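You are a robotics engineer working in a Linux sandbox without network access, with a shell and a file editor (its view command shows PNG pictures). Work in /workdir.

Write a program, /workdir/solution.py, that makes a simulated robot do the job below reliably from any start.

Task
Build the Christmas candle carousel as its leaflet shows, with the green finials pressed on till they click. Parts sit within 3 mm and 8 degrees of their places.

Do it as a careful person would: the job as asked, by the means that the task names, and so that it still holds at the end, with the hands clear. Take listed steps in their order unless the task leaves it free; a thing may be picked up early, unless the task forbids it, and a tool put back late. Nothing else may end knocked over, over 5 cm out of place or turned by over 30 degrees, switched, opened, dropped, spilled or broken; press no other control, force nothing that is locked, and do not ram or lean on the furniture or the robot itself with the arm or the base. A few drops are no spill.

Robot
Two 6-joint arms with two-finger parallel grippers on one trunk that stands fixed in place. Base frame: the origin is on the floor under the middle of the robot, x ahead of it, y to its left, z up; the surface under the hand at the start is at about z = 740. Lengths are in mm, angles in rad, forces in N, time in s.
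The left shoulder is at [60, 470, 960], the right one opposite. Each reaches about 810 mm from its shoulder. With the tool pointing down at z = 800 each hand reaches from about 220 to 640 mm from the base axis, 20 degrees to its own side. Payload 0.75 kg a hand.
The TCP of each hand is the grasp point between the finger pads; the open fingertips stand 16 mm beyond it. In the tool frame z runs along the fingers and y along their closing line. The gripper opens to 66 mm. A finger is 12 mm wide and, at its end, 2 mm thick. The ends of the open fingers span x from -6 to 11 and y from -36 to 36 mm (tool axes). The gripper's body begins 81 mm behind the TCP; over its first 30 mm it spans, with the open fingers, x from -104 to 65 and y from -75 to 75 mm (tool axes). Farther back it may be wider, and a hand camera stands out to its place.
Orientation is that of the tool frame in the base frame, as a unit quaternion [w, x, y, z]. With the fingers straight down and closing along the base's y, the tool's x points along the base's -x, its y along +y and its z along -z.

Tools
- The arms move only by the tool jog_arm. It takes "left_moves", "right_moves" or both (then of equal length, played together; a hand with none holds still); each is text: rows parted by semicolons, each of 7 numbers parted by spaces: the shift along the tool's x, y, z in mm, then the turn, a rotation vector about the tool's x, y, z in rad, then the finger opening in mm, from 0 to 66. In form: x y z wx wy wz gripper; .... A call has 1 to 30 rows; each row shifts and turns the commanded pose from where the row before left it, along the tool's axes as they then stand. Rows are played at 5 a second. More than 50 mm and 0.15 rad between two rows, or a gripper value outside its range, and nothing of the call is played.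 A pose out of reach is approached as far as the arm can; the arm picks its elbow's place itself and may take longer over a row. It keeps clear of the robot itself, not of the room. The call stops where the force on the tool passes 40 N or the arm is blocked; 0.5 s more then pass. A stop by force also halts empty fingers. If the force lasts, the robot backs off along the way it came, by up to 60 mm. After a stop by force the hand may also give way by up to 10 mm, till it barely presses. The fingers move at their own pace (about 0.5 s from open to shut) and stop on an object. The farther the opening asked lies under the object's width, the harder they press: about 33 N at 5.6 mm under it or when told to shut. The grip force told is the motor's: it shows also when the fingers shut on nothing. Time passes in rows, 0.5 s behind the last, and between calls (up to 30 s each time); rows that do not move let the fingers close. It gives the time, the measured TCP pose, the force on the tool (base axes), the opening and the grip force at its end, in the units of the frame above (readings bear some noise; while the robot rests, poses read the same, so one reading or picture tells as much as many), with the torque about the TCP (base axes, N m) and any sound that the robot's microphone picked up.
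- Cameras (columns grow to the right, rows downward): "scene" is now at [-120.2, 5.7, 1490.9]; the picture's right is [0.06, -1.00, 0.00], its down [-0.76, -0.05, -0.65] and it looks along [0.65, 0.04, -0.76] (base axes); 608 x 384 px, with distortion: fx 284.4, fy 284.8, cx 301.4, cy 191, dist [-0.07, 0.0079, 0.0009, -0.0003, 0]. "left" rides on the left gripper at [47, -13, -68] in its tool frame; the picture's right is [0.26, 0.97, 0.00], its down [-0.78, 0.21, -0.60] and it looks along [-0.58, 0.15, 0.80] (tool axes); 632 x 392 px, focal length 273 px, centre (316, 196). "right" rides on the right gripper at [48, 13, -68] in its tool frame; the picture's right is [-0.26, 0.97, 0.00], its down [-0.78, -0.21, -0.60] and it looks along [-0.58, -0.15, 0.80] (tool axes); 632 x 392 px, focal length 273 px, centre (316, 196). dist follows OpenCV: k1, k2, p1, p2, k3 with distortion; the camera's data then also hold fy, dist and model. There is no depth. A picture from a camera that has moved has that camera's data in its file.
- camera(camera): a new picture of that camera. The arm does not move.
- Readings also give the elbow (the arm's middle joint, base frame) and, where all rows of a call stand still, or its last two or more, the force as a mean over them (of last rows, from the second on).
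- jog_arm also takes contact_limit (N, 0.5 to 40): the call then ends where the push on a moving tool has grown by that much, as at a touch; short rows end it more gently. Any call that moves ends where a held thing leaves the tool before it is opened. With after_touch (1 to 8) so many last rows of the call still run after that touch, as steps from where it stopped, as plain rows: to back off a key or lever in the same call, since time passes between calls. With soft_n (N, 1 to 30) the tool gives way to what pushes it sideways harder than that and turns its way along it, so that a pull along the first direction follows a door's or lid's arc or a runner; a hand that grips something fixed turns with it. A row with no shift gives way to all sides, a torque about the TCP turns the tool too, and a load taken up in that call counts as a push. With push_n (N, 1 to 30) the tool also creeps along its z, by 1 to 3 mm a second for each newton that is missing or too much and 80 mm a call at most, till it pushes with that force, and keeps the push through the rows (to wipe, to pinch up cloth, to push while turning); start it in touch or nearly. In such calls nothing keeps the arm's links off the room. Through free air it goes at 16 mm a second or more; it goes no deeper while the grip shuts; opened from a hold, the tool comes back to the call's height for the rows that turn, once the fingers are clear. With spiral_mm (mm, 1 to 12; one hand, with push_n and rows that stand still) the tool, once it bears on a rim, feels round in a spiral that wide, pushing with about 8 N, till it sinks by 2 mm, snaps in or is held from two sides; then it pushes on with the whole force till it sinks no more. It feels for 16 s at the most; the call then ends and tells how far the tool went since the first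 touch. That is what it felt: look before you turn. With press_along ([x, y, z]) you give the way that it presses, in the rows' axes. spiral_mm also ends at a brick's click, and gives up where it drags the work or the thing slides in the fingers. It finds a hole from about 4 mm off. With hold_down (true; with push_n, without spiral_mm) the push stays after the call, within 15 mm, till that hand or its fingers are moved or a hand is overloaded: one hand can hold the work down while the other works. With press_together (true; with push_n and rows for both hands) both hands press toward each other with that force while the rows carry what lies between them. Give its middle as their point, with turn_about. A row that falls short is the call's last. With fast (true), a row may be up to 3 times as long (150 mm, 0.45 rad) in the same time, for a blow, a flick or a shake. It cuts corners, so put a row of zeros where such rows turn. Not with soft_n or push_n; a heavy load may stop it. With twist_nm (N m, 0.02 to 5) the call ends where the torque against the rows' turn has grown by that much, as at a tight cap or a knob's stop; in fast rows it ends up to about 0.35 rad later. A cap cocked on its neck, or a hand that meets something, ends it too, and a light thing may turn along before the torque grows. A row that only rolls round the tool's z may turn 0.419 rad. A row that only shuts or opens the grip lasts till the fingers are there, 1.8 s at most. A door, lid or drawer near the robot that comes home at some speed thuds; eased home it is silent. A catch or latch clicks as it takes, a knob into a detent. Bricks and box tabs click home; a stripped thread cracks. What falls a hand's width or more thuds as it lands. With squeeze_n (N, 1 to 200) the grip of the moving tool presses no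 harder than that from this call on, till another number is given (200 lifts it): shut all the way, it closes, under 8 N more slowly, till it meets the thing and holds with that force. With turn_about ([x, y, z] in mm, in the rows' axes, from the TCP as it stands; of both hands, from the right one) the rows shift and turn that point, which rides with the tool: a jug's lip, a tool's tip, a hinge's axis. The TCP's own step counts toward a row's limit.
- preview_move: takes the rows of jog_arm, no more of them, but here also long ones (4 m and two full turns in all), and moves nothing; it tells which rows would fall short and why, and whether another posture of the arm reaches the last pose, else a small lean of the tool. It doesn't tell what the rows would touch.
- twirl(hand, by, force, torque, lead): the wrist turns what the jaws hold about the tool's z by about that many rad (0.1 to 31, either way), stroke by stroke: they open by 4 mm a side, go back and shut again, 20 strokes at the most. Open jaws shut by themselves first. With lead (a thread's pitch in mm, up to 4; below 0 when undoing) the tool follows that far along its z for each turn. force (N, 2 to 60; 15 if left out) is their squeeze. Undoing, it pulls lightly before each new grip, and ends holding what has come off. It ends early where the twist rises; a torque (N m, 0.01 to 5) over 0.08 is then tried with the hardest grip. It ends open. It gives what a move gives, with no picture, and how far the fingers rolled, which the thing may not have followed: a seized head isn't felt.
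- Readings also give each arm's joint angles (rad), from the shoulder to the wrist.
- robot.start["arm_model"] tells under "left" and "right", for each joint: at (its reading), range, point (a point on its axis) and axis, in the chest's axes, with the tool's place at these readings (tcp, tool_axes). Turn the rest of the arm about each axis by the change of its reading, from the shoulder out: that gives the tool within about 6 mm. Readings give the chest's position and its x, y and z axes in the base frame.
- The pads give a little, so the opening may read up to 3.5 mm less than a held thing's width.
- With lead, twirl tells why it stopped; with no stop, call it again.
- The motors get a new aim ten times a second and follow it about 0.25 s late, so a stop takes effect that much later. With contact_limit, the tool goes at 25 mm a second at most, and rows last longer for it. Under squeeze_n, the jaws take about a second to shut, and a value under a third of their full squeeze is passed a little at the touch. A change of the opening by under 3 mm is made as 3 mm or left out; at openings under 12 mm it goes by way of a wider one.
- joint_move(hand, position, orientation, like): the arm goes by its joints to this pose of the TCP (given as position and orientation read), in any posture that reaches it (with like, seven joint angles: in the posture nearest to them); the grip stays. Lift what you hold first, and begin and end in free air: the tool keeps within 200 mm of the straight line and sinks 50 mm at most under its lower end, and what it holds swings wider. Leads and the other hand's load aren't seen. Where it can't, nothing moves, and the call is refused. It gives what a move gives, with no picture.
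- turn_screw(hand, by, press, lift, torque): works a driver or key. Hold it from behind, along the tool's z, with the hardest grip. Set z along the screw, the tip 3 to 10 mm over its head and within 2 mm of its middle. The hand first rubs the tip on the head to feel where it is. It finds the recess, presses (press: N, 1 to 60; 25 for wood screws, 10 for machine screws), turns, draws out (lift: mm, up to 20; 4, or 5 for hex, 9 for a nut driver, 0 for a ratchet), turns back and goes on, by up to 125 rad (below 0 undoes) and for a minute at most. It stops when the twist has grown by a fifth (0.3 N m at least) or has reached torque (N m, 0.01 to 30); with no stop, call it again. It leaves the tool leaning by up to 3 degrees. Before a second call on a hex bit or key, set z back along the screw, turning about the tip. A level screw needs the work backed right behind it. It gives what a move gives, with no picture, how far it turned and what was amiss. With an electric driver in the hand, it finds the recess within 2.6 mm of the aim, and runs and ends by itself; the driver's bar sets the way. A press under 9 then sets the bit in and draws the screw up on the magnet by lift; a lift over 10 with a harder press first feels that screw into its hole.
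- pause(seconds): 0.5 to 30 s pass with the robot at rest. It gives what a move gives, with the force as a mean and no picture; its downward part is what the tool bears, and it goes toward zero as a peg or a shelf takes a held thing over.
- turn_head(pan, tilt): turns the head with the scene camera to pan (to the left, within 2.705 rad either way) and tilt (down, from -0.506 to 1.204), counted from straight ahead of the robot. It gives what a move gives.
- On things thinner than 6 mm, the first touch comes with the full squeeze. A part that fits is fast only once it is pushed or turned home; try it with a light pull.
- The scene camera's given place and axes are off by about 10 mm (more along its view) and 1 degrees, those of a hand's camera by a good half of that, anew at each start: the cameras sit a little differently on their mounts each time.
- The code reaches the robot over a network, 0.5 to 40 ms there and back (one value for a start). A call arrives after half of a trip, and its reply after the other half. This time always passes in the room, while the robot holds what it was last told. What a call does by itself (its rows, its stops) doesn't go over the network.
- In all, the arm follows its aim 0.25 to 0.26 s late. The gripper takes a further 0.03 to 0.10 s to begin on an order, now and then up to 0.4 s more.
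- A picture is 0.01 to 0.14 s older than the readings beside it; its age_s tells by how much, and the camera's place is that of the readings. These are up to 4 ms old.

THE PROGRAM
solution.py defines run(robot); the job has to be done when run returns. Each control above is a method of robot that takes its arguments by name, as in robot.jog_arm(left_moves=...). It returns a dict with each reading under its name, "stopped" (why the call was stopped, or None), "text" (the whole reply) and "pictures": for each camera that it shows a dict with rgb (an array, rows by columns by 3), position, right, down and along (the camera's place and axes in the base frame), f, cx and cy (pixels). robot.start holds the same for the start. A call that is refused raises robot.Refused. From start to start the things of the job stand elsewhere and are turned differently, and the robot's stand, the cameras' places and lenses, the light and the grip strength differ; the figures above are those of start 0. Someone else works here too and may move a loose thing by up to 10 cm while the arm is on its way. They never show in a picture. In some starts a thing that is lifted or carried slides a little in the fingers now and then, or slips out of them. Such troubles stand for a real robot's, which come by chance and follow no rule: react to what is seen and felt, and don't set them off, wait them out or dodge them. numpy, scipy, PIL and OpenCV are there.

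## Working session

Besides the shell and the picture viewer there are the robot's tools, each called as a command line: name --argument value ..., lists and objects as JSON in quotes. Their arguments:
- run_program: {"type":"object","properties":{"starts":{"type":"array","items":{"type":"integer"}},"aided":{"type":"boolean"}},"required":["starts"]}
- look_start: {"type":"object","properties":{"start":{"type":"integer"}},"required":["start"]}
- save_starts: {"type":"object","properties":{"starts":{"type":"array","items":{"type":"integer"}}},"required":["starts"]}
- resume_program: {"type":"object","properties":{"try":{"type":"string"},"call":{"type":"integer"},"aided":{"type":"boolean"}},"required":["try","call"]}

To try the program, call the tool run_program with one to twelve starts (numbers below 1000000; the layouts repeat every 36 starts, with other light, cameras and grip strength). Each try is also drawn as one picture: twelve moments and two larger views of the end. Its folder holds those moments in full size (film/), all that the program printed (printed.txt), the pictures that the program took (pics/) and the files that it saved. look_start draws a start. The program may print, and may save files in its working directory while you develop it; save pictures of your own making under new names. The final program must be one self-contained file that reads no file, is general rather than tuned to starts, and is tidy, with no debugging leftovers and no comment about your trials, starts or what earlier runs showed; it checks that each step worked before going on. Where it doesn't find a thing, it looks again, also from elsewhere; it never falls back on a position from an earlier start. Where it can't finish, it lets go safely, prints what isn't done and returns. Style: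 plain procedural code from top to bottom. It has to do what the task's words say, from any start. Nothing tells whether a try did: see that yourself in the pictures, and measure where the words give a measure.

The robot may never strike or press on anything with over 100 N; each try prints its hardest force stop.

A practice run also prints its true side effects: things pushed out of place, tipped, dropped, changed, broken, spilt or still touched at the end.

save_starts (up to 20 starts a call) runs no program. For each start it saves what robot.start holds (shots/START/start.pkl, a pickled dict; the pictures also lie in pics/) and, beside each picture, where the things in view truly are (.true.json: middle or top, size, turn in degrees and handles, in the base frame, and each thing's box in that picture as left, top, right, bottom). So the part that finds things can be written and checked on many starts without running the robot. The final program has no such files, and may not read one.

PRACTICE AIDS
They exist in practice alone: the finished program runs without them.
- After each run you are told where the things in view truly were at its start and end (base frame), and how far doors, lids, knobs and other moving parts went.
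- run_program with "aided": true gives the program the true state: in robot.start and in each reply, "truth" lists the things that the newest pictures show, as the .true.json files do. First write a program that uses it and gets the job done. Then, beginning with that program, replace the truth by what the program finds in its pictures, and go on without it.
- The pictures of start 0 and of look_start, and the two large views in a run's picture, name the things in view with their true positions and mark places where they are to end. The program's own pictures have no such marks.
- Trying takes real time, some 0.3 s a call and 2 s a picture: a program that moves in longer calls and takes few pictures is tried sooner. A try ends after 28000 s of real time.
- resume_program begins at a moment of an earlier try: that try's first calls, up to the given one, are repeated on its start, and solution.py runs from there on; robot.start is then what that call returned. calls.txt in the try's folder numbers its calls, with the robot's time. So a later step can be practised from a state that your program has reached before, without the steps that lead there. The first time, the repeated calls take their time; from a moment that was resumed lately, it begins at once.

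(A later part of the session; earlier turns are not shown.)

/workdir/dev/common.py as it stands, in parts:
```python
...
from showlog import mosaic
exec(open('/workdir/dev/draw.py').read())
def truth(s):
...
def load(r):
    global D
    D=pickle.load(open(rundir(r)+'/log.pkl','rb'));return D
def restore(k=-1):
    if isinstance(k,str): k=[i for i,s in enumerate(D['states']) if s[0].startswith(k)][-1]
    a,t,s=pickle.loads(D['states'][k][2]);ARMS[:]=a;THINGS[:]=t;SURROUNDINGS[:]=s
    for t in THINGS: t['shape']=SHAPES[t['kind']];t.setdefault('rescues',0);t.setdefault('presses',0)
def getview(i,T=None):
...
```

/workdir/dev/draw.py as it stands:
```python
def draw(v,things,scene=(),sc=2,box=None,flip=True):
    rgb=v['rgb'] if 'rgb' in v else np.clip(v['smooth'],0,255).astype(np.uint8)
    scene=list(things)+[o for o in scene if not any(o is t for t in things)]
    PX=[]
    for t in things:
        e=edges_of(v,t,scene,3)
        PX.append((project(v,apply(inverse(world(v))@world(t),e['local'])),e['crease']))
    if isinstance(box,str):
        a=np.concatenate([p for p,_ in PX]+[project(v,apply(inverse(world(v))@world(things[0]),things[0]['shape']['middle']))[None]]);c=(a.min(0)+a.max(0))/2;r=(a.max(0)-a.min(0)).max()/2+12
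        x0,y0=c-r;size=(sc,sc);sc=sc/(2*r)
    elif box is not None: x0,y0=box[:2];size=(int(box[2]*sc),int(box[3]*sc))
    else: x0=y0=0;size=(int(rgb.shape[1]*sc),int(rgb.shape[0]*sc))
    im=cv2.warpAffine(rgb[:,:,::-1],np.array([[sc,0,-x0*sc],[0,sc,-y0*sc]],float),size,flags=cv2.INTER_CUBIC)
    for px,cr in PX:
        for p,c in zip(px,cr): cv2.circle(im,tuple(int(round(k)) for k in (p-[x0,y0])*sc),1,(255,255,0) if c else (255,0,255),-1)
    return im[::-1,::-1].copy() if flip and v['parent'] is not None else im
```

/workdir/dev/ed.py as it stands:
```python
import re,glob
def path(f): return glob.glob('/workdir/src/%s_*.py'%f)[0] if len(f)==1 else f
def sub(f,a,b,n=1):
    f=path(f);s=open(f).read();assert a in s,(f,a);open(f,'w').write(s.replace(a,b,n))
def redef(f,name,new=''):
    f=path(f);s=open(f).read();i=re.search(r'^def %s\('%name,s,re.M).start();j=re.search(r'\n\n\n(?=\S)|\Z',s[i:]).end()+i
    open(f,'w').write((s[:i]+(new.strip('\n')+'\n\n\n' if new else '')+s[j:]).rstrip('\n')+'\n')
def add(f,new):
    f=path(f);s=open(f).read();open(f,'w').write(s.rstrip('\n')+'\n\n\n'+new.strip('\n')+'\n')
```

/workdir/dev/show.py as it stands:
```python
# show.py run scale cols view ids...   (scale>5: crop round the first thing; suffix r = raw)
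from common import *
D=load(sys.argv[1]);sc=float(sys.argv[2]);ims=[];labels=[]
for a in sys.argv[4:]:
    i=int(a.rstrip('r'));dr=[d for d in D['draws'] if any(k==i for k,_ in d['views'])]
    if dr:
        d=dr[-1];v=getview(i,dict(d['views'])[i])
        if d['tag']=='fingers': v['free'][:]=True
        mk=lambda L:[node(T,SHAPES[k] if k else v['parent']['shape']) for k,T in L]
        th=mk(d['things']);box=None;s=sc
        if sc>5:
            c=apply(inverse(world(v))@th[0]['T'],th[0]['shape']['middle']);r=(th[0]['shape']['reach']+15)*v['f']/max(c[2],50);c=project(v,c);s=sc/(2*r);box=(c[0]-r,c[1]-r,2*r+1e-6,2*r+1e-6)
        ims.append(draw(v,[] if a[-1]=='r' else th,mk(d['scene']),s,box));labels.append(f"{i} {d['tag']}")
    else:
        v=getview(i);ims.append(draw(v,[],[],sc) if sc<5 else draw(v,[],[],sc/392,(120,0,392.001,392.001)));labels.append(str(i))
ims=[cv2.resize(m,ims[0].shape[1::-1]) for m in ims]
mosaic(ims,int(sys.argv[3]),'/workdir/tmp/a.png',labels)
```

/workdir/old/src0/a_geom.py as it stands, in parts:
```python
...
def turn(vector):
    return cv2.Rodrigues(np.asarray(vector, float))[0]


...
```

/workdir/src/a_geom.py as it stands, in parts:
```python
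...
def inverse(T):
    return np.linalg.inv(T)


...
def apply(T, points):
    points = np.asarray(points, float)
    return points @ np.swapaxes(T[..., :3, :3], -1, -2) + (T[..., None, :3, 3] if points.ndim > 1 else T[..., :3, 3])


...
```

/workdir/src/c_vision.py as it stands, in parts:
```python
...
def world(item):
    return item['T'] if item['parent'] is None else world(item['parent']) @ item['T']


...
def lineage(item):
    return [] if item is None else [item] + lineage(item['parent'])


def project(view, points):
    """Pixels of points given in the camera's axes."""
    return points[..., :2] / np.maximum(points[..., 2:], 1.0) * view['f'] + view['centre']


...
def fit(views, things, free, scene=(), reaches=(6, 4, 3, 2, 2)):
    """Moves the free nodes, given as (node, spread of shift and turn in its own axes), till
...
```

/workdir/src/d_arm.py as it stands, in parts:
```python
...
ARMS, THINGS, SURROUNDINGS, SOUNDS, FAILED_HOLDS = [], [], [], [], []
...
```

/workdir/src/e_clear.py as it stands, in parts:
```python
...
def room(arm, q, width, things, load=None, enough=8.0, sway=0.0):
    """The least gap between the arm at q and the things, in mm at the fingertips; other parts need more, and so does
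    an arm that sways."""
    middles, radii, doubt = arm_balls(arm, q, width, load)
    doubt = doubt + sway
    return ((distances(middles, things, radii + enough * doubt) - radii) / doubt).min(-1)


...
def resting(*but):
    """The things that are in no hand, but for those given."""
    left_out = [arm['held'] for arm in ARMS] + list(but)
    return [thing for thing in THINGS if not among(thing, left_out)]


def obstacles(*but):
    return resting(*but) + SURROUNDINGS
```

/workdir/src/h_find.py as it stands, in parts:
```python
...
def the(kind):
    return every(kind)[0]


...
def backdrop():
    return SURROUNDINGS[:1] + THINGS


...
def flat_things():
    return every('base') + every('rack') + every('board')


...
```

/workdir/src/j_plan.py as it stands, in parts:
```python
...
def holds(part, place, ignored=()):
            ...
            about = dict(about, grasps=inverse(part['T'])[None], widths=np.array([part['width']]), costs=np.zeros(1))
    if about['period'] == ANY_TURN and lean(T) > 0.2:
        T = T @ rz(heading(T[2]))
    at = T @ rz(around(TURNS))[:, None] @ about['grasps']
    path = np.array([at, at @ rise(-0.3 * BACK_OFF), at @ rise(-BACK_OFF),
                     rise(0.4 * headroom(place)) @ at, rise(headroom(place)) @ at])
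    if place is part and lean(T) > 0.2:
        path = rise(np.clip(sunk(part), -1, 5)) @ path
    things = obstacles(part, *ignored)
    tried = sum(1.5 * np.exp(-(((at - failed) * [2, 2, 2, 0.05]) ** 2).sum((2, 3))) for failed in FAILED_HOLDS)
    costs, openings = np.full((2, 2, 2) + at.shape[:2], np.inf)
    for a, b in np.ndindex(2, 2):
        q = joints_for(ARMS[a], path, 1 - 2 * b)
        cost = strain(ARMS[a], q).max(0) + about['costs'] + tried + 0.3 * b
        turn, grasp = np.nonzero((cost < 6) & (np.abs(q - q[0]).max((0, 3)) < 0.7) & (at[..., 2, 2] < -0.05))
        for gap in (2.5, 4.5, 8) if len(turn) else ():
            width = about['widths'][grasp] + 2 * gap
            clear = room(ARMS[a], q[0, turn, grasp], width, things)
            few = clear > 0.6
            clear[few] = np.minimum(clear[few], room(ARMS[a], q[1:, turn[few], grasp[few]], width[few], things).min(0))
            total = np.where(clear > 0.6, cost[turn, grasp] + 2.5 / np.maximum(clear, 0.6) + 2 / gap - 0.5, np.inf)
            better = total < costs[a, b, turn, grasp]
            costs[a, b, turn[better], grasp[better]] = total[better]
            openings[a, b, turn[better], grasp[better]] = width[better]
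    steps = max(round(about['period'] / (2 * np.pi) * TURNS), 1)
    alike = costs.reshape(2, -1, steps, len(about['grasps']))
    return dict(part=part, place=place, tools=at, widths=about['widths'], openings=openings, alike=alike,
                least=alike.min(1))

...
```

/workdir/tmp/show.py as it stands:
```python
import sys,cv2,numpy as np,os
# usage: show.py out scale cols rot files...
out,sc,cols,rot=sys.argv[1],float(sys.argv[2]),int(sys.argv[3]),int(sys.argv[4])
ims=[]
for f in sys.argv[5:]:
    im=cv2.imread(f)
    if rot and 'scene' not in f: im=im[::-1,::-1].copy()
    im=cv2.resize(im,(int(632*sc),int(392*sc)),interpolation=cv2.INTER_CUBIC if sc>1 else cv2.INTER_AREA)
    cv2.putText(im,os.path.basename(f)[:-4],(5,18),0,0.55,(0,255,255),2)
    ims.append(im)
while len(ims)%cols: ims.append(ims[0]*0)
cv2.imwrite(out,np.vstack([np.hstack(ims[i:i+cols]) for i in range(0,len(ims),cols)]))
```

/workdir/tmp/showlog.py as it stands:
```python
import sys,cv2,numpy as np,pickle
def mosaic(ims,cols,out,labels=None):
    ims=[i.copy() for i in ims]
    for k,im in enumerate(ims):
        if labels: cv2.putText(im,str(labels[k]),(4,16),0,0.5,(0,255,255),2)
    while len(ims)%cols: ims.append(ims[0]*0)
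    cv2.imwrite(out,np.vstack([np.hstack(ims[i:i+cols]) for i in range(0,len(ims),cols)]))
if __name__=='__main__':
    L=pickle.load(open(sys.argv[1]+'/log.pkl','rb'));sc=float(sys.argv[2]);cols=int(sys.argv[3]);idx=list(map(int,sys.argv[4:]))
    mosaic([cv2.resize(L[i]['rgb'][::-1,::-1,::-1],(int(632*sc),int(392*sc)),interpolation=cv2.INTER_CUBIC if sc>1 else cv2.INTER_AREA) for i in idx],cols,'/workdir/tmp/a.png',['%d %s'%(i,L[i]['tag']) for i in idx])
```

View /workdir/tmp/a.png

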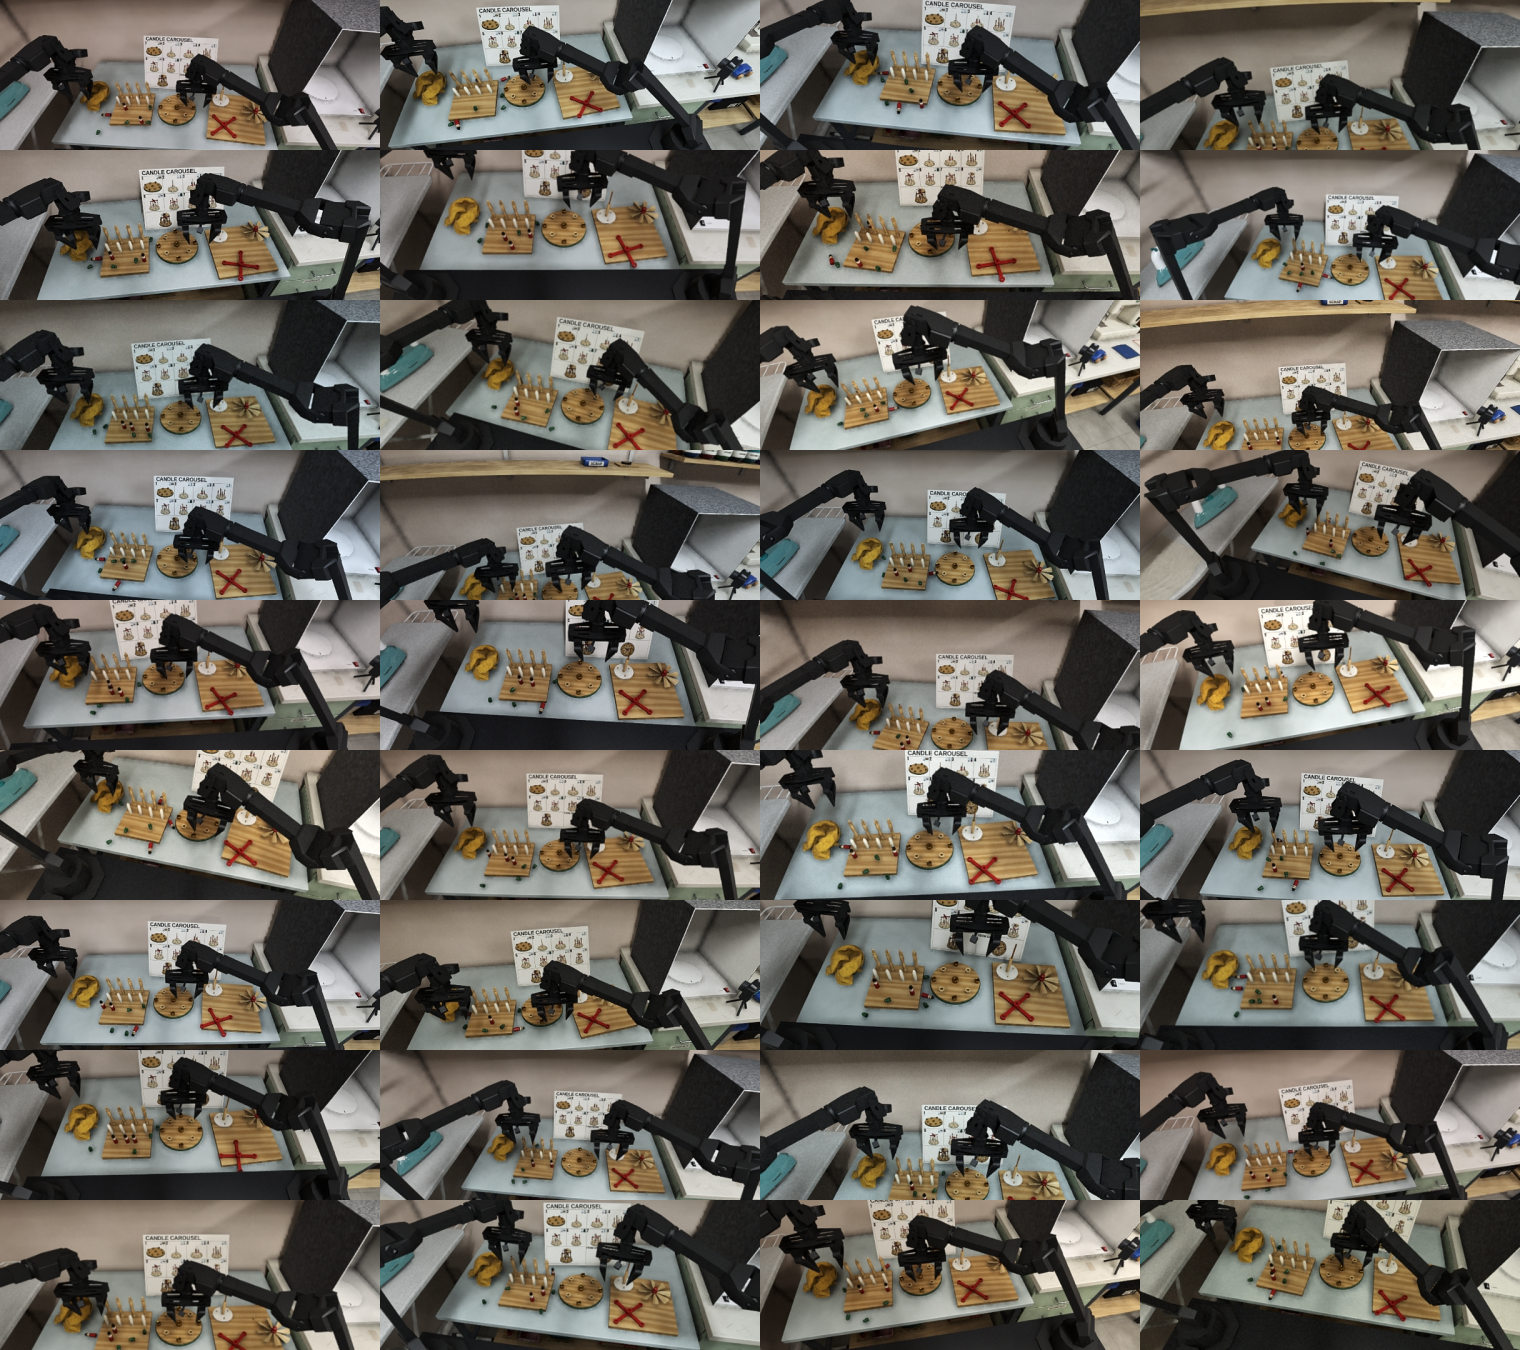

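```bash
cd /workdir && W=120 X='settle' ./lg 29_199 | awk -F'[c ]' '{n=$2+0; if (n==1659 || n==1827 || n>2350) print}' | grep 'spot\|track candle\|examine candle\|approach candle' | head -24; grep stock runs/029_start199/log.txt | tail -4; cd dev; export OMP_NUM_THREADS=1; cat > t_f.py <<'E'
from common import *
D=load('29_199');restore('found')
v=getview(0);board=the('board');base=the('base');print(board['T'][:3,3],base['T'][:3,3])
fit([v], flat_things(), [(v, [20, 20, 20, 0.03, 0.03, 0.03])], backdrop(), (8, 6, 4, 3, 2))
im=cv2.resize(v['rgb'][...,::-1].copy(),None,fx=2,fy=2)
def poly(P,c): cv2.polylines(im,[(project(v,apply(inverse(world(v)),np.array(P,float)))*2).astype(np.int32)],True,c,1)
bx,by=base['T'][:2,3];y=board['T'][1,3]
poly([(100,y-170,820),(800,y-170,820),(800,y-400,820),(100,y-400,820)],(0,0,255))
poly([(bx-230,by-450,740),(bx+230,by-450,740),(bx+230,by+590,740),(bx-230,by+590,740)],(0,255,0))
poly([(0,by+660,850),(800,by+660,850),(800,by+900,850),(0,by+900,850)],(255,0,0))
cv2.imwrite('/workdir/tmp/b.png',im[60:560])
E
python3 t_f.py; python3 show.py 29_199 0.7 3 376 379 380
```

```text
[c1659 v380] track candle [(0.07), (0.12)] [505.38 166.09 781.94] by [0. 0. 0.]
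[c1659 v380] examine candle [505.38 166.09 781.94] 0.39 0 moved [0. 0. 0.]
[c1659 v380] spot candle [220. -534. 773.] 80.00 0.49
[c1659 v380] spot candle [216. -535. 772.] 83.00 0.43
[c1659 v380] spot candle [214. -527. 769.] 87.00 0.41
[c1659 v380] spot candle [223. -479. 765.] 92.00 0.37
[c1659 v380] spot candle [218. -481. 765.] 83.00 0.37
[c1659 v380] spot candle [216. -530. 769.] 86.00 0.34
[c1659 v380] spot candle [213. -477. 767.] 90.00 0.33
[c1659 v380] spot candle [303. -217. 782.] 0.00 0.32
[c1659 v380] spot candle [291. -245. 776.] 0.00 0.32
[c1659 v380] spot candle [257. -330. 765.] 0.00 0.31
[c1827 v418] track candle [(0.31), (0.25)] [517.92 181.17 782.79] by [0. 0. 0.]
[c1827 v418] examine candle [517.92 181.17 782.79] 1.92 0 moved [0. 0. 0.]
[c1827 v418] spot candle [217. -492. 764.] 91.00 0.52
[c1827 v418] spot candle [219. -497. 744.] 93.00 0.43
[c1827 v418] spot candle [290. -377. 764.] 91.00 0.39
[c1827 v418] spot candle [292. -350. 766.] 86.00 0.37
[c1827 v418] spot candle [227. -471. 747.] 94.00 0.36
[c1827 v418] spot candle [219. -497. 745.] 89.00 0.34
[c1827 v418] spot candle [232. -187. 745.] 94.00 0.33
[c2362 v554] track candle [(0.34), (0.11)] [218.31 330.15 765.38] by [0. 0. 0.]
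[c2362 v554] examine candle [218.31 330.15 765.38] 0.23 0 moved [0. 0. 0.]
[c2362 v554] spot candle [214. 452. 743.] 93.00 0.59
[c141 v36] stock candle [-81.01 -26.68   6.29] 0.66
[c141 v36] stock candle [-27.28 -26.42   6.32] 0.67
[c141 v36] stock candle [ 26.65 -26.35   6.37] 0.79
[c141 v36] stock candle [ 81.12 -26.92   6.48] 0.80
[ 464.62 -325.26  739.15] [483.77 -40.34 740.  ]
```

View /workdir/tmp/b.png

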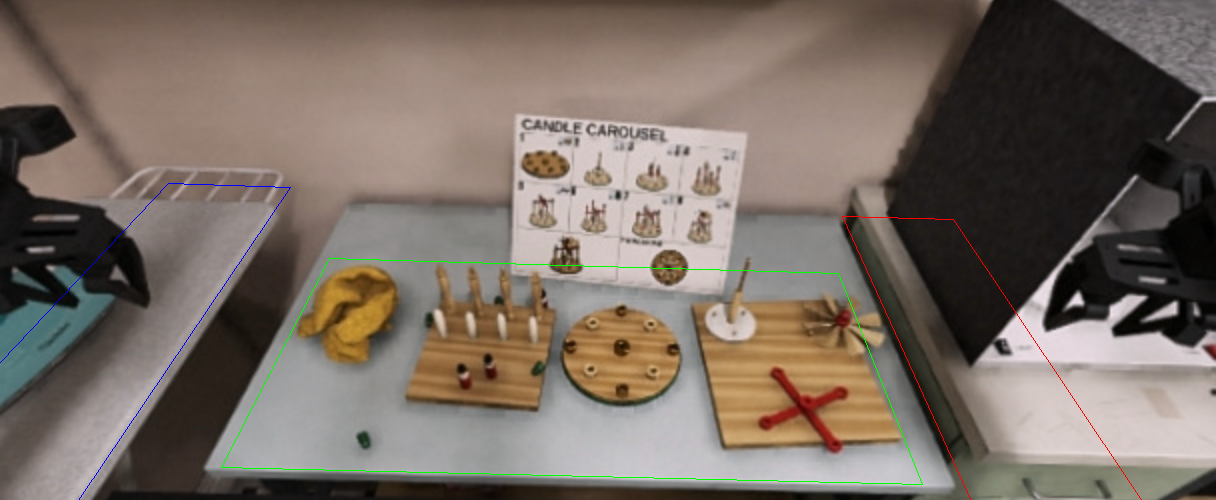

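View /workdir/tmp/a.png

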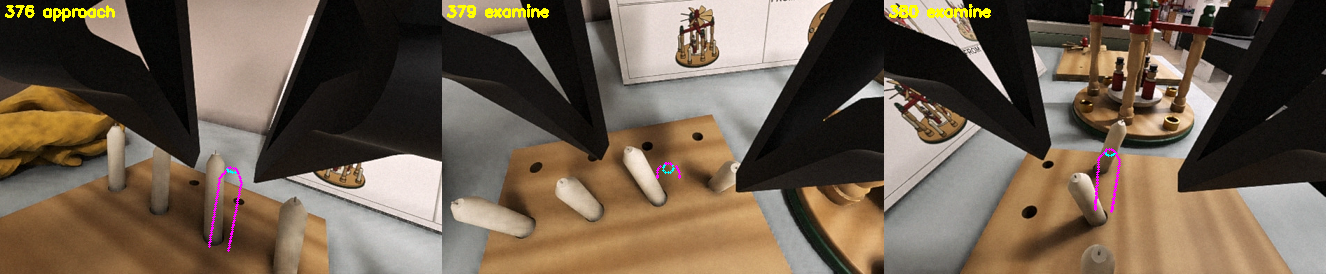

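```bash
cd /workdir/dev && cat > /tmp/e3.py <<'E'
import sys;sys.path.insert(0,'/workdir/dev')
from ed import *
sub('j',"""    things = obstacles(part, *ignored)
""","""    things, neighbours = obstacles(part, *ignored), resting(*lineage(part), *ignored, *flat_things())
""")
sub('j',"""            clear[few] = np.minimum(clear[few], room(ARMS[a], q[1:, turn[few], grasp[few]], width[few], things).min(0))
""","""            way, shut = q[:, turn[few], grasp[few]], np.minimum(about['widths'][grasp[few]], 16)
            closing = [room(ARMS[a], way[0], narrower, neighbours) for narrower in (shut, (shut + width[few]) / 2)]
            clear[few] = np.min([clear[few], *room(ARMS[a], way[1:], width[few], things), *closing], 0)
""")
E
grep -n "def lineage" -A6 ../src/a_geom.py; grep -n "def among" -A3 ../src/a_geom.py; grep -n "def hang" -A4 ../src/a_geom.py; export OMP_NUM_THREADS=1; timeout 250 python3 t_mc.py 237 238 v | grep 'candle' | cut -c1-170 | head -24
```

```text
    clearing [('candle', array([559., 108., 781.])), ('candle', array([559., 162., 782.]))]
    hold candle left at [559. 108. 744.] lean 0 grasp 11 alpha 23 bent 1 open 30.0 cost 0.09515701680073319
    hold candle left at [460. 132. 758.] lean 0 grasp 11 alpha 23 bent 1 open 30.0 cost 0.08437032241214437
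    clearing [('candle', array([559., 162., 782.]))]
    hold candle left at [559. 163. 745.] lean 0 grasp 11 alpha 23 bent 1 open 30.0 cost 0.09000346461390207
    hold candle left at [544. 120. 758.] lean 0 grasp 11 alpha 23 bent 1 open 30.0 cost 0.08348011606741723
    clearing [('candle', array([544., 120., 795.]))]
    hold candle left at [544. 120. 758.] lean 0 grasp 11 alpha 23 bent 1 open 30.0 cost 0.08348011606741723
    hold candle left at [544. 120. 758.] lean 0 grasp 11 alpha 23 bent 1 open 30.0 cost 0.12501631495027876
    clearing [('candle', array([544., 120., 795.]))]
    hold candle left at [544. 120. 758.] lean 0 grasp 11 alpha 23 bent 1 open 30.0 cost 0.08348011606741723
    hold candle left at [544. 120. 758.] lean 0 grasp 11 alpha 23 bent 1 open 30.0 cost 0.12501631495027876
    clearing [('candle', array([544., 120., 795.]))]
    hold candle left at [544. 120. 758.] lean 0 grasp 11 alpha 23 bent 1 open 30.0 cost 0.08348011606741723
    hold candle left at [544. 120. 758.] lean 0 grasp 11 alpha 23 bent 1 open 30.0 cost 0.12501631495027876
    clearing [('candle', array([544., 120., 795.]))]
    hold candle left at [544. 120. 758.] lean 0 grasp 11 alpha 23 bent 1 open 30.0 cost 0.08348011606741723
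    hold candle left at [544. 120. 758.] lean 0 grasp 11 alpha 23 bent 1 open 30.0 cost 0.12501631495027876
    clearing [('candle', array([544., 120., 795.]))]
    hold candle left at [544. 120. 758.] lean 0 grasp 11 alpha 23 bent 1 open 30.0 cost 0.08348011606741723
    hold candle left at [544. 120. 758.] lean 0 grasp 11 alpha 23 bent 1 open 30.0 cost 0.12501631495027876
    clearing [('candle', array([544., 120., 795.]))]
    hold candle left at [544. 120. 758.] lean 0 grasp 11 alpha 23 bent 1 open 30.0 cost 0.08348011606741723
    hold candle left at [544. 120. 758.] lean 0 grasp 11 alpha 23 bent 1 open 30.0 cost 0.12501631495027876
```

```bash
cd /workdir && ls && wc -l src/* && cat build.py && cat /tmp/e3.py; cat dev/ed.py
```

```text
build.py
dev
lg
old
pics
runs
shots
solution.py
src
start0
tmp
   109 src/a_geom.py
    95 src/b_shapes.py
   277 src/c_vision.py
    89 src/d_arm.py
    91 src/e_clear.py
   226 src/f_move.py
    86 src/g_look.py
   324 src/h_find.py
   142 src/i_calibrate.py
   260 src/j_plan.py
   229 src/k_skills.py
   224 src/z_main.py
  2152 total
import glob,sys,re,ast
def source(dev,extra=None):
    s='\n\n'.join(open(f).read() for f in sorted(glob.glob('/workdir/src/*.py')))
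    if dev: return s+'\n\n'+open('/workdir/dev/hooks.py').read()+('\n'+open(extra).read() if extra else '')+'\nrun=dbg_wrap(run)\n'
    drop=set()
    for n in ast.walk(ast.parse(s)):
        if isinstance(n,ast.Expr) and isinstance(n.value,ast.Call) and getattr(n.value.func,'id','').startswith('dbg'):
            drop|=set(range(n.lineno,n.end_lineno+1))
    return ''.join(l for i,l in enumerate(s.splitlines(True),1) if i not in drop).replace(' as refusal:',':')
if __name__=='__main__':
    dev=sys.argv[1]=='dev'
    s=source(dev,sys.argv[2] if len(sys.argv)>2 else None);compile(s,'s','exec')
    open('/workdir/solution.py','w').write(s);print(len(s.splitlines()),'lines')
import sys;sys.path.insert(0,'/workdir/dev')
from ed import *
sub('j',"""    things = obstacles(part, *ignored)
""","""    things, neighbours = obstacles(part, *ignored), resting(*lineage(part), *ignored, *flat_things())
""")
sub('j',"""            clear[few] = np.minimum(clear[few], room(ARMS[a], q[1:, turn[few], grasp[few]], width[few], things).min(0))
""","""            way, shut = q[:, turn[few], grasp[few]], np.minimum(about['widths'][grasp[few]], 16)
            closing = [room(ARMS[a], way[0], narrower, neighbours) for narrower in (shut, (shut + width[few]) / 2)]
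            clear[few] = np.min([clear[few], *room(ARMS[a], way[1:], width[few], things), *closing], 0)
""")
import re,glob
def path(f): return glob.glob('/workdir/src/%s_*.py'%f)[0] if len(f)==1 else f
def sub(f,a,b,n=1):
    f=path(f);s=open(f).read();assert a in s,(f,a);open(f,'w').write(s.replace(a,b,n))
def redef(f,name,new=''):
    f=path(f);s=open(f).read();i=re.search(r'^def %s\('%name,s,re.M).start();j=re.search(r'\n\n\n(?=\S)|\Z',s[i:]).end()+i
    open(f,'w').write((s[:i]+(new.strip('\n')+'\n\n\n' if new else '')+s[j:]).rstrip('\n')+'\n')
def add(f,new):
    f=path(f);s=open(f).read();open(f,'w').write(s.rstrip('\n')+'\n\n\n'+new.strip('\n')+'\n')
```

```bash
cd /workdir && cat src/a_geom* src/b_shapes*
```

```text
"""Builds the candle carousel in the leaflet's order: platform, singers, pillars, cross, finials, candles, rotor.

All things are found by laying their known shapes on the edges in the pictures. The arms are calibrated against the
carousel's base. One hand sets a part while the other hand's camera watches, so that part and seat are seen from two
sides. Lengths are in mm, angles in rad, poses are 4 by 4 matrices.
"""
from contextlib import suppress

import cv2
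import numpy as np
from scipy.optimize import least_squares
from scipy.spatial import ConvexHull
from scipy.spatial.transform import Rotation


class Trouble(Exception):
    """A step did not work."""


# ---------------------------------------------------------------- poses

def length(v):
    return np.linalg.norm(v, axis=-1)


def unit(v):
    return np.asarray(v, float) / np.maximum(length(v), 1e-12)[..., None]


def wrap(a, period=2 * np.pi):
    return (a + period / 2) % period - period / 2


def angle(a, b):
    return np.arccos(np.clip((unit(a) * unit(b)).sum(-1), -1, 1))


def shift(position):
    position = np.asarray(position, float)
    T = np.tile(np.eye(4), position.shape[:-1] + (1, 1))
    T[..., :3, 3] = position
    return T


def rise(height):
    return shift(np.multiply.outer(height, [0, 0, 1]))


def hinge(axis, a):
    i, j = (axis + 1) % 3, (axis + 2) % 3
    T = np.tile(np.eye(4), np.shape(a) + (1, 1))
    T[..., i, i] = T[..., j, j] = np.cos(a)
    T[..., j, i], T[..., i, j] = np.sin(a), -np.sin(a)
    return T


def rx(a):
    return hinge(0, a)


def ry(a):
    return hinge(1, a)


def rz(a):
    return hinge(2, a)


def twist(x):
    """The pose that a shift and a rotation vector make."""
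    T = shift(x[:3])
    T[:3, :3] = cv2.Rodrigues(np.array(x[3:], float))[0]
    return T


def inverse(T):
    return np.linalg.inv(T)


def between(A, B):
    """Shift and rotation vector, in the axes of A, that lead from pose A to pose B."""
    D = inverse(A) @ B
    return np.concatenate([D[..., :3, 3], Rotation.from_matrix(D[..., :3, :3]).as_rotvec()], -1)


def apply(T, points):
    points = np.asarray(points, float)
    return points @ np.swapaxes(T[..., :3, :3], -1, -2) + (T[..., None, :3, 3] if points.ndim > 1 else T[..., :3, 3])


def heading(v):
    return np.arctan2(v[..., 1], v[..., 0])


def lean(T):
    return np.arccos(np.clip(T[..., 2, 2], -1, 1))


def grid(*values):
    """All combinations of the values, one in a row."""
    return np.stack(np.meshgrid(*values, indexing='ij'), -1).reshape(-1, len(values)).astype(float)


def around(count, period=2 * np.pi):
    return np.arange(count) * period / count


def ring(radius, count, first=0.0):
    return radius * np.c_[np.cos(first + around(count)), np.sin(first + around(count))]
# ---------------------------------------------------------------- shapes of the things

UNKNOWN, WOOD, YELLOW, RED, GREEN, PALE, BLACK, CREAM = range(8)
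TABLE_TOP, BOARD = 740.0, 18.0


def make_shape(lathes=(), blocks=(), bulk=()):
    """A shape of upright turned pieces and eight-cornered blocks. A piece is (x, y, profile); its profile runs
    upward on the outside in rows (radius, height), with a colour where a new one begins. The bulk is what the hands
    keep clear of: upright rounded boxes (x, y, half length, half width, radius, bottom, top)."""
    cones, rims, lines, solids = [], [], [], []
    corners = [(x + s * (a + r), y + s * (b + r), z) for x, y, a, b, r, *ends in bulk for s, z in zip((-1, 1), ends)]
    for x, y, profile in lathes:
        paint, last = UNKNOWN, None
        for low, high in zip(profile, profile[1:]):
            (r0, z0), (r1, z1) = low[:2], high[:2]
            paint = low[2] if len(low) > 2 else paint
            facing = unit([z1 - z0, r0 - r1])
            cones.append((x, y, r0, z0, r1, z1 if abs(z1 - z0) > 0.02 else z0 + 0.02, paint))
            if last is not None:
                rims.append((x, y, r0, z0, *last, *facing, len(low) > 2 or last @ facing < 0.6))
            last = facing
            corners += [(x - r1, y - r1, z1), (x + r1, y + r1, z1)]
    for points, paint in blocks:
        lines += [np.r_[points[i], points[i + step]] for i in range(8) for step in (1, 2, 4) if not i & step]
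        corners += list(points)
        solids.append((ConvexHull(points).equations, paint))
    low, high = np.min(corners, 0), np.max(corners, 0)
    return dict(cones=np.reshape(cones, (-1, 7)), rims=np.reshape(rims, (-1, 9)), lines=np.reshape(lines, (-1, 6)),
                blocks=solids, bulk=np.reshape(bulk, (-1, 7)), middle=(low + high) / 2, reach=length(high - low) / 2)


def posts(places, radius, bottom, top):
    return [(x, y, 0, 0, radius, bottom, top) for x, y in places]


def slab(half_x, half_y, bottom, top, colour=None):
    """A box; one without a colour is only a space to keep out of."""
    blocks = [] if colour is None else [(grid((-half_x, half_x), (-half_y, half_y), (bottom, top)), colour)]
    return make_shape(blocks=blocks, bulk=[(0, 0, half_x, half_y, 0, bottom, top)])


def turned(profile, stages, lathes=(), blocks=(), bulk=()):
    """A shape round one turned piece, whose bulk is given in stages (radius, bottom, top)."""
    return make_shape([(0, 0, profile), *lathes], blocks, [(0, 0, 0, 0, *stage) for stage in stages] + list(bulk))


def collars(places, outer, inner, top, colour):
    return [(x, y, [(0, 18.3, colour), (outer, 18.3), (outer, top), (inner, top), (inner, 18.3)]) for x, y in places]


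SOCKETS, CUPS, PEGS = ring(73.5, 4, np.pi / 4), ring(89, 4), ring(31, 3)
BLADE = np.array([(r, s * half, z) for r, half in ((12, 3.2), (74, 15)) for s in (-1, 1) for z in (-0.6, 0.6)])

SHAPES = dict(
    base=turned([(0, 0, GREEN), (103.6, 0), (104.6, 2), (104.6, 9.5), (101.7, 10.5, WOOD), (101.7, 17.3), (100.7, 18.3),
                 (0, 18.3)], [(104.6, 0, 10.5), (101.7, 10.5, 18.3), (13.8, 18, 31)],
                collars([(0, 0)], 13.75, 4.2, 31.1, YELLOW) + collars(SOCKETS, 11.4, 5.25, 31.1, WOOD)
                + collars(CUPS, 10.2, 8.25, 31.5, YELLOW),
                bulk=posts(SOCKETS, 11.4, 18, 31) + posts(CUPS, 10.2, 18, 31.5)),
    rack=slab(107, 107, 0, BOARD, WOOD),
    board=slab(149.5, 139, 0, BOARD, WOOD),
    leaflet=make_shape(blocks=[(grid((0, 1), (-215, 215), (0, 304)), PALE)], bulk=[(25, 0, 25, 215, 10, 0, 314)]),
    platform=turned([(0, -18, YELLOW), (2, -18), (3.5, -16.5), (3.5, -5.9, PALE), (46, -5.9), (46, 0), (6.85, 0, WOOD),
                     (6.85, 77), (5.85, 78), (2.75, 78, YELLOW), (2.75, 150), (1.75, 151), (0, 151)],
                    [(46, -6, 0), (7, 0, 78), (3, 78, 151)],
                    [(x, y, [(0, 0, WOOD), (2.75, 0), (2.75, 8.4), (1.75, 9.4), (0, 9.4)]) for x, y in PEGS],
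                    bulk=posts(PEGS, 3, 0, 9.4)),
    singer=turned([(0, 0, RED), (9.5, 0), (8.6, 26), (6.5, 28.8, PALE), (7.6, 29.2), (7.6, 32), (4.6, 32.6, WOOD),
                   (6.3, 35.2), (6.3, 37.7), (5, 41.3, BLACK), (7.4, 41.3), (7.4, 42.8), (5.3, 42.8), (5.8, 50),
                   (0, 50)], [(9.5, 0, 28), (7.6, 28, 50)]),
    pillar=turned([(0, 0, WOOD), (3, 0), (4.5, 1.5), (4.5, 11), (9.1, 11), (9.1, 18.3), (6.3, 23.5), (7.95, 32),
                   (7.7, 39), (6, 56), (5.9, 67.4), (8.3, 73.8), (8.5, 99.3), (7, 103.5), (9, 108), (9, 111.5),
                   (3.9, 111.5), (3.9, 127.5), (2.4, 129), (0, 129)], [(4.5, 0, 11), (9, 11, 111.5), (4, 111.5, 129)]),
    cross=turned([(0, 0, RED), (12.5, 0), (12.5, 21.7), (4, 21.7), (4, 0)], [(12.5, 0, 22)],
                 [(x, y, [(0, 0, RED), (11, 0), (11, 7.5), (4.5, 7.5), (4.5, 0)]) for x, y in ring(73.5, 4)],
                 [(apply(rz(a), grid((8, 66), (-7, 7), (0, 7))), RED) for a in around(4)],
                 posts(ring(73.5, 4), 11, 0, 7.5) + [(0, 0, 70, 7, 0, 0, 7), (0, 0, 7, 70, 0, 0, 7)]),
    finial=turned([(0, 9, BLACK), (4.8, 9), (4.8, 0, GREEN), (8.5, 0), (8.1, 11), (5.6, 14), (7, 17.5), (4.9, 22),
                   (0, 24)], [(8.5, 0, 12), (7, 12, 24)]),
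    candle=turned([(0, 0, CREAM), (5.5, 0), (7, 1.6), (7, 65.3), (3.1, 72.8), (0, 73)], [(7, 0, 68), (4, 68, 75)]),
    rotor=turned([(0, 0, RED), (12.9, 0), (12.9, 14.9), (9, 17.2), (8.8, 31), (5.4, 34.7), (0, 37)],
                 [(75, 0, 14.5), (9, 14.5, 37)],
                 blocks=[(apply(rise(7.2) @ rz(a) @ rx(0.455), BLADE), WOOD) for a in around(8)]))

PAD_X, FINGERTIP, EMPTY = 2.5, 16.0, 3.0


def finger_shape(width, longer=0.0):
    """The two wedges at the ends of the fingers at this opening, in the tool's axes, or these drawn out longer."""
    sections = (((4.8, 0, FINGERTIP), (20, 5.1, -30)), ((4.8, 1.65, FINGERTIP), (15.3, 24, -30)))
    wedge = np.array([((PAD_X if z > 0 else 0.5) + s * half, width / 2 + y, z)
                      for s in (-1, 1) for face in sections for half, y, z in face])
    wedge[1::2] += longer * (wedge[1::2] - wedge[::2])
    return make_shape(blocks=[(wedge * [1, side, 1], BLACK) for side in (-1, 1)])
```

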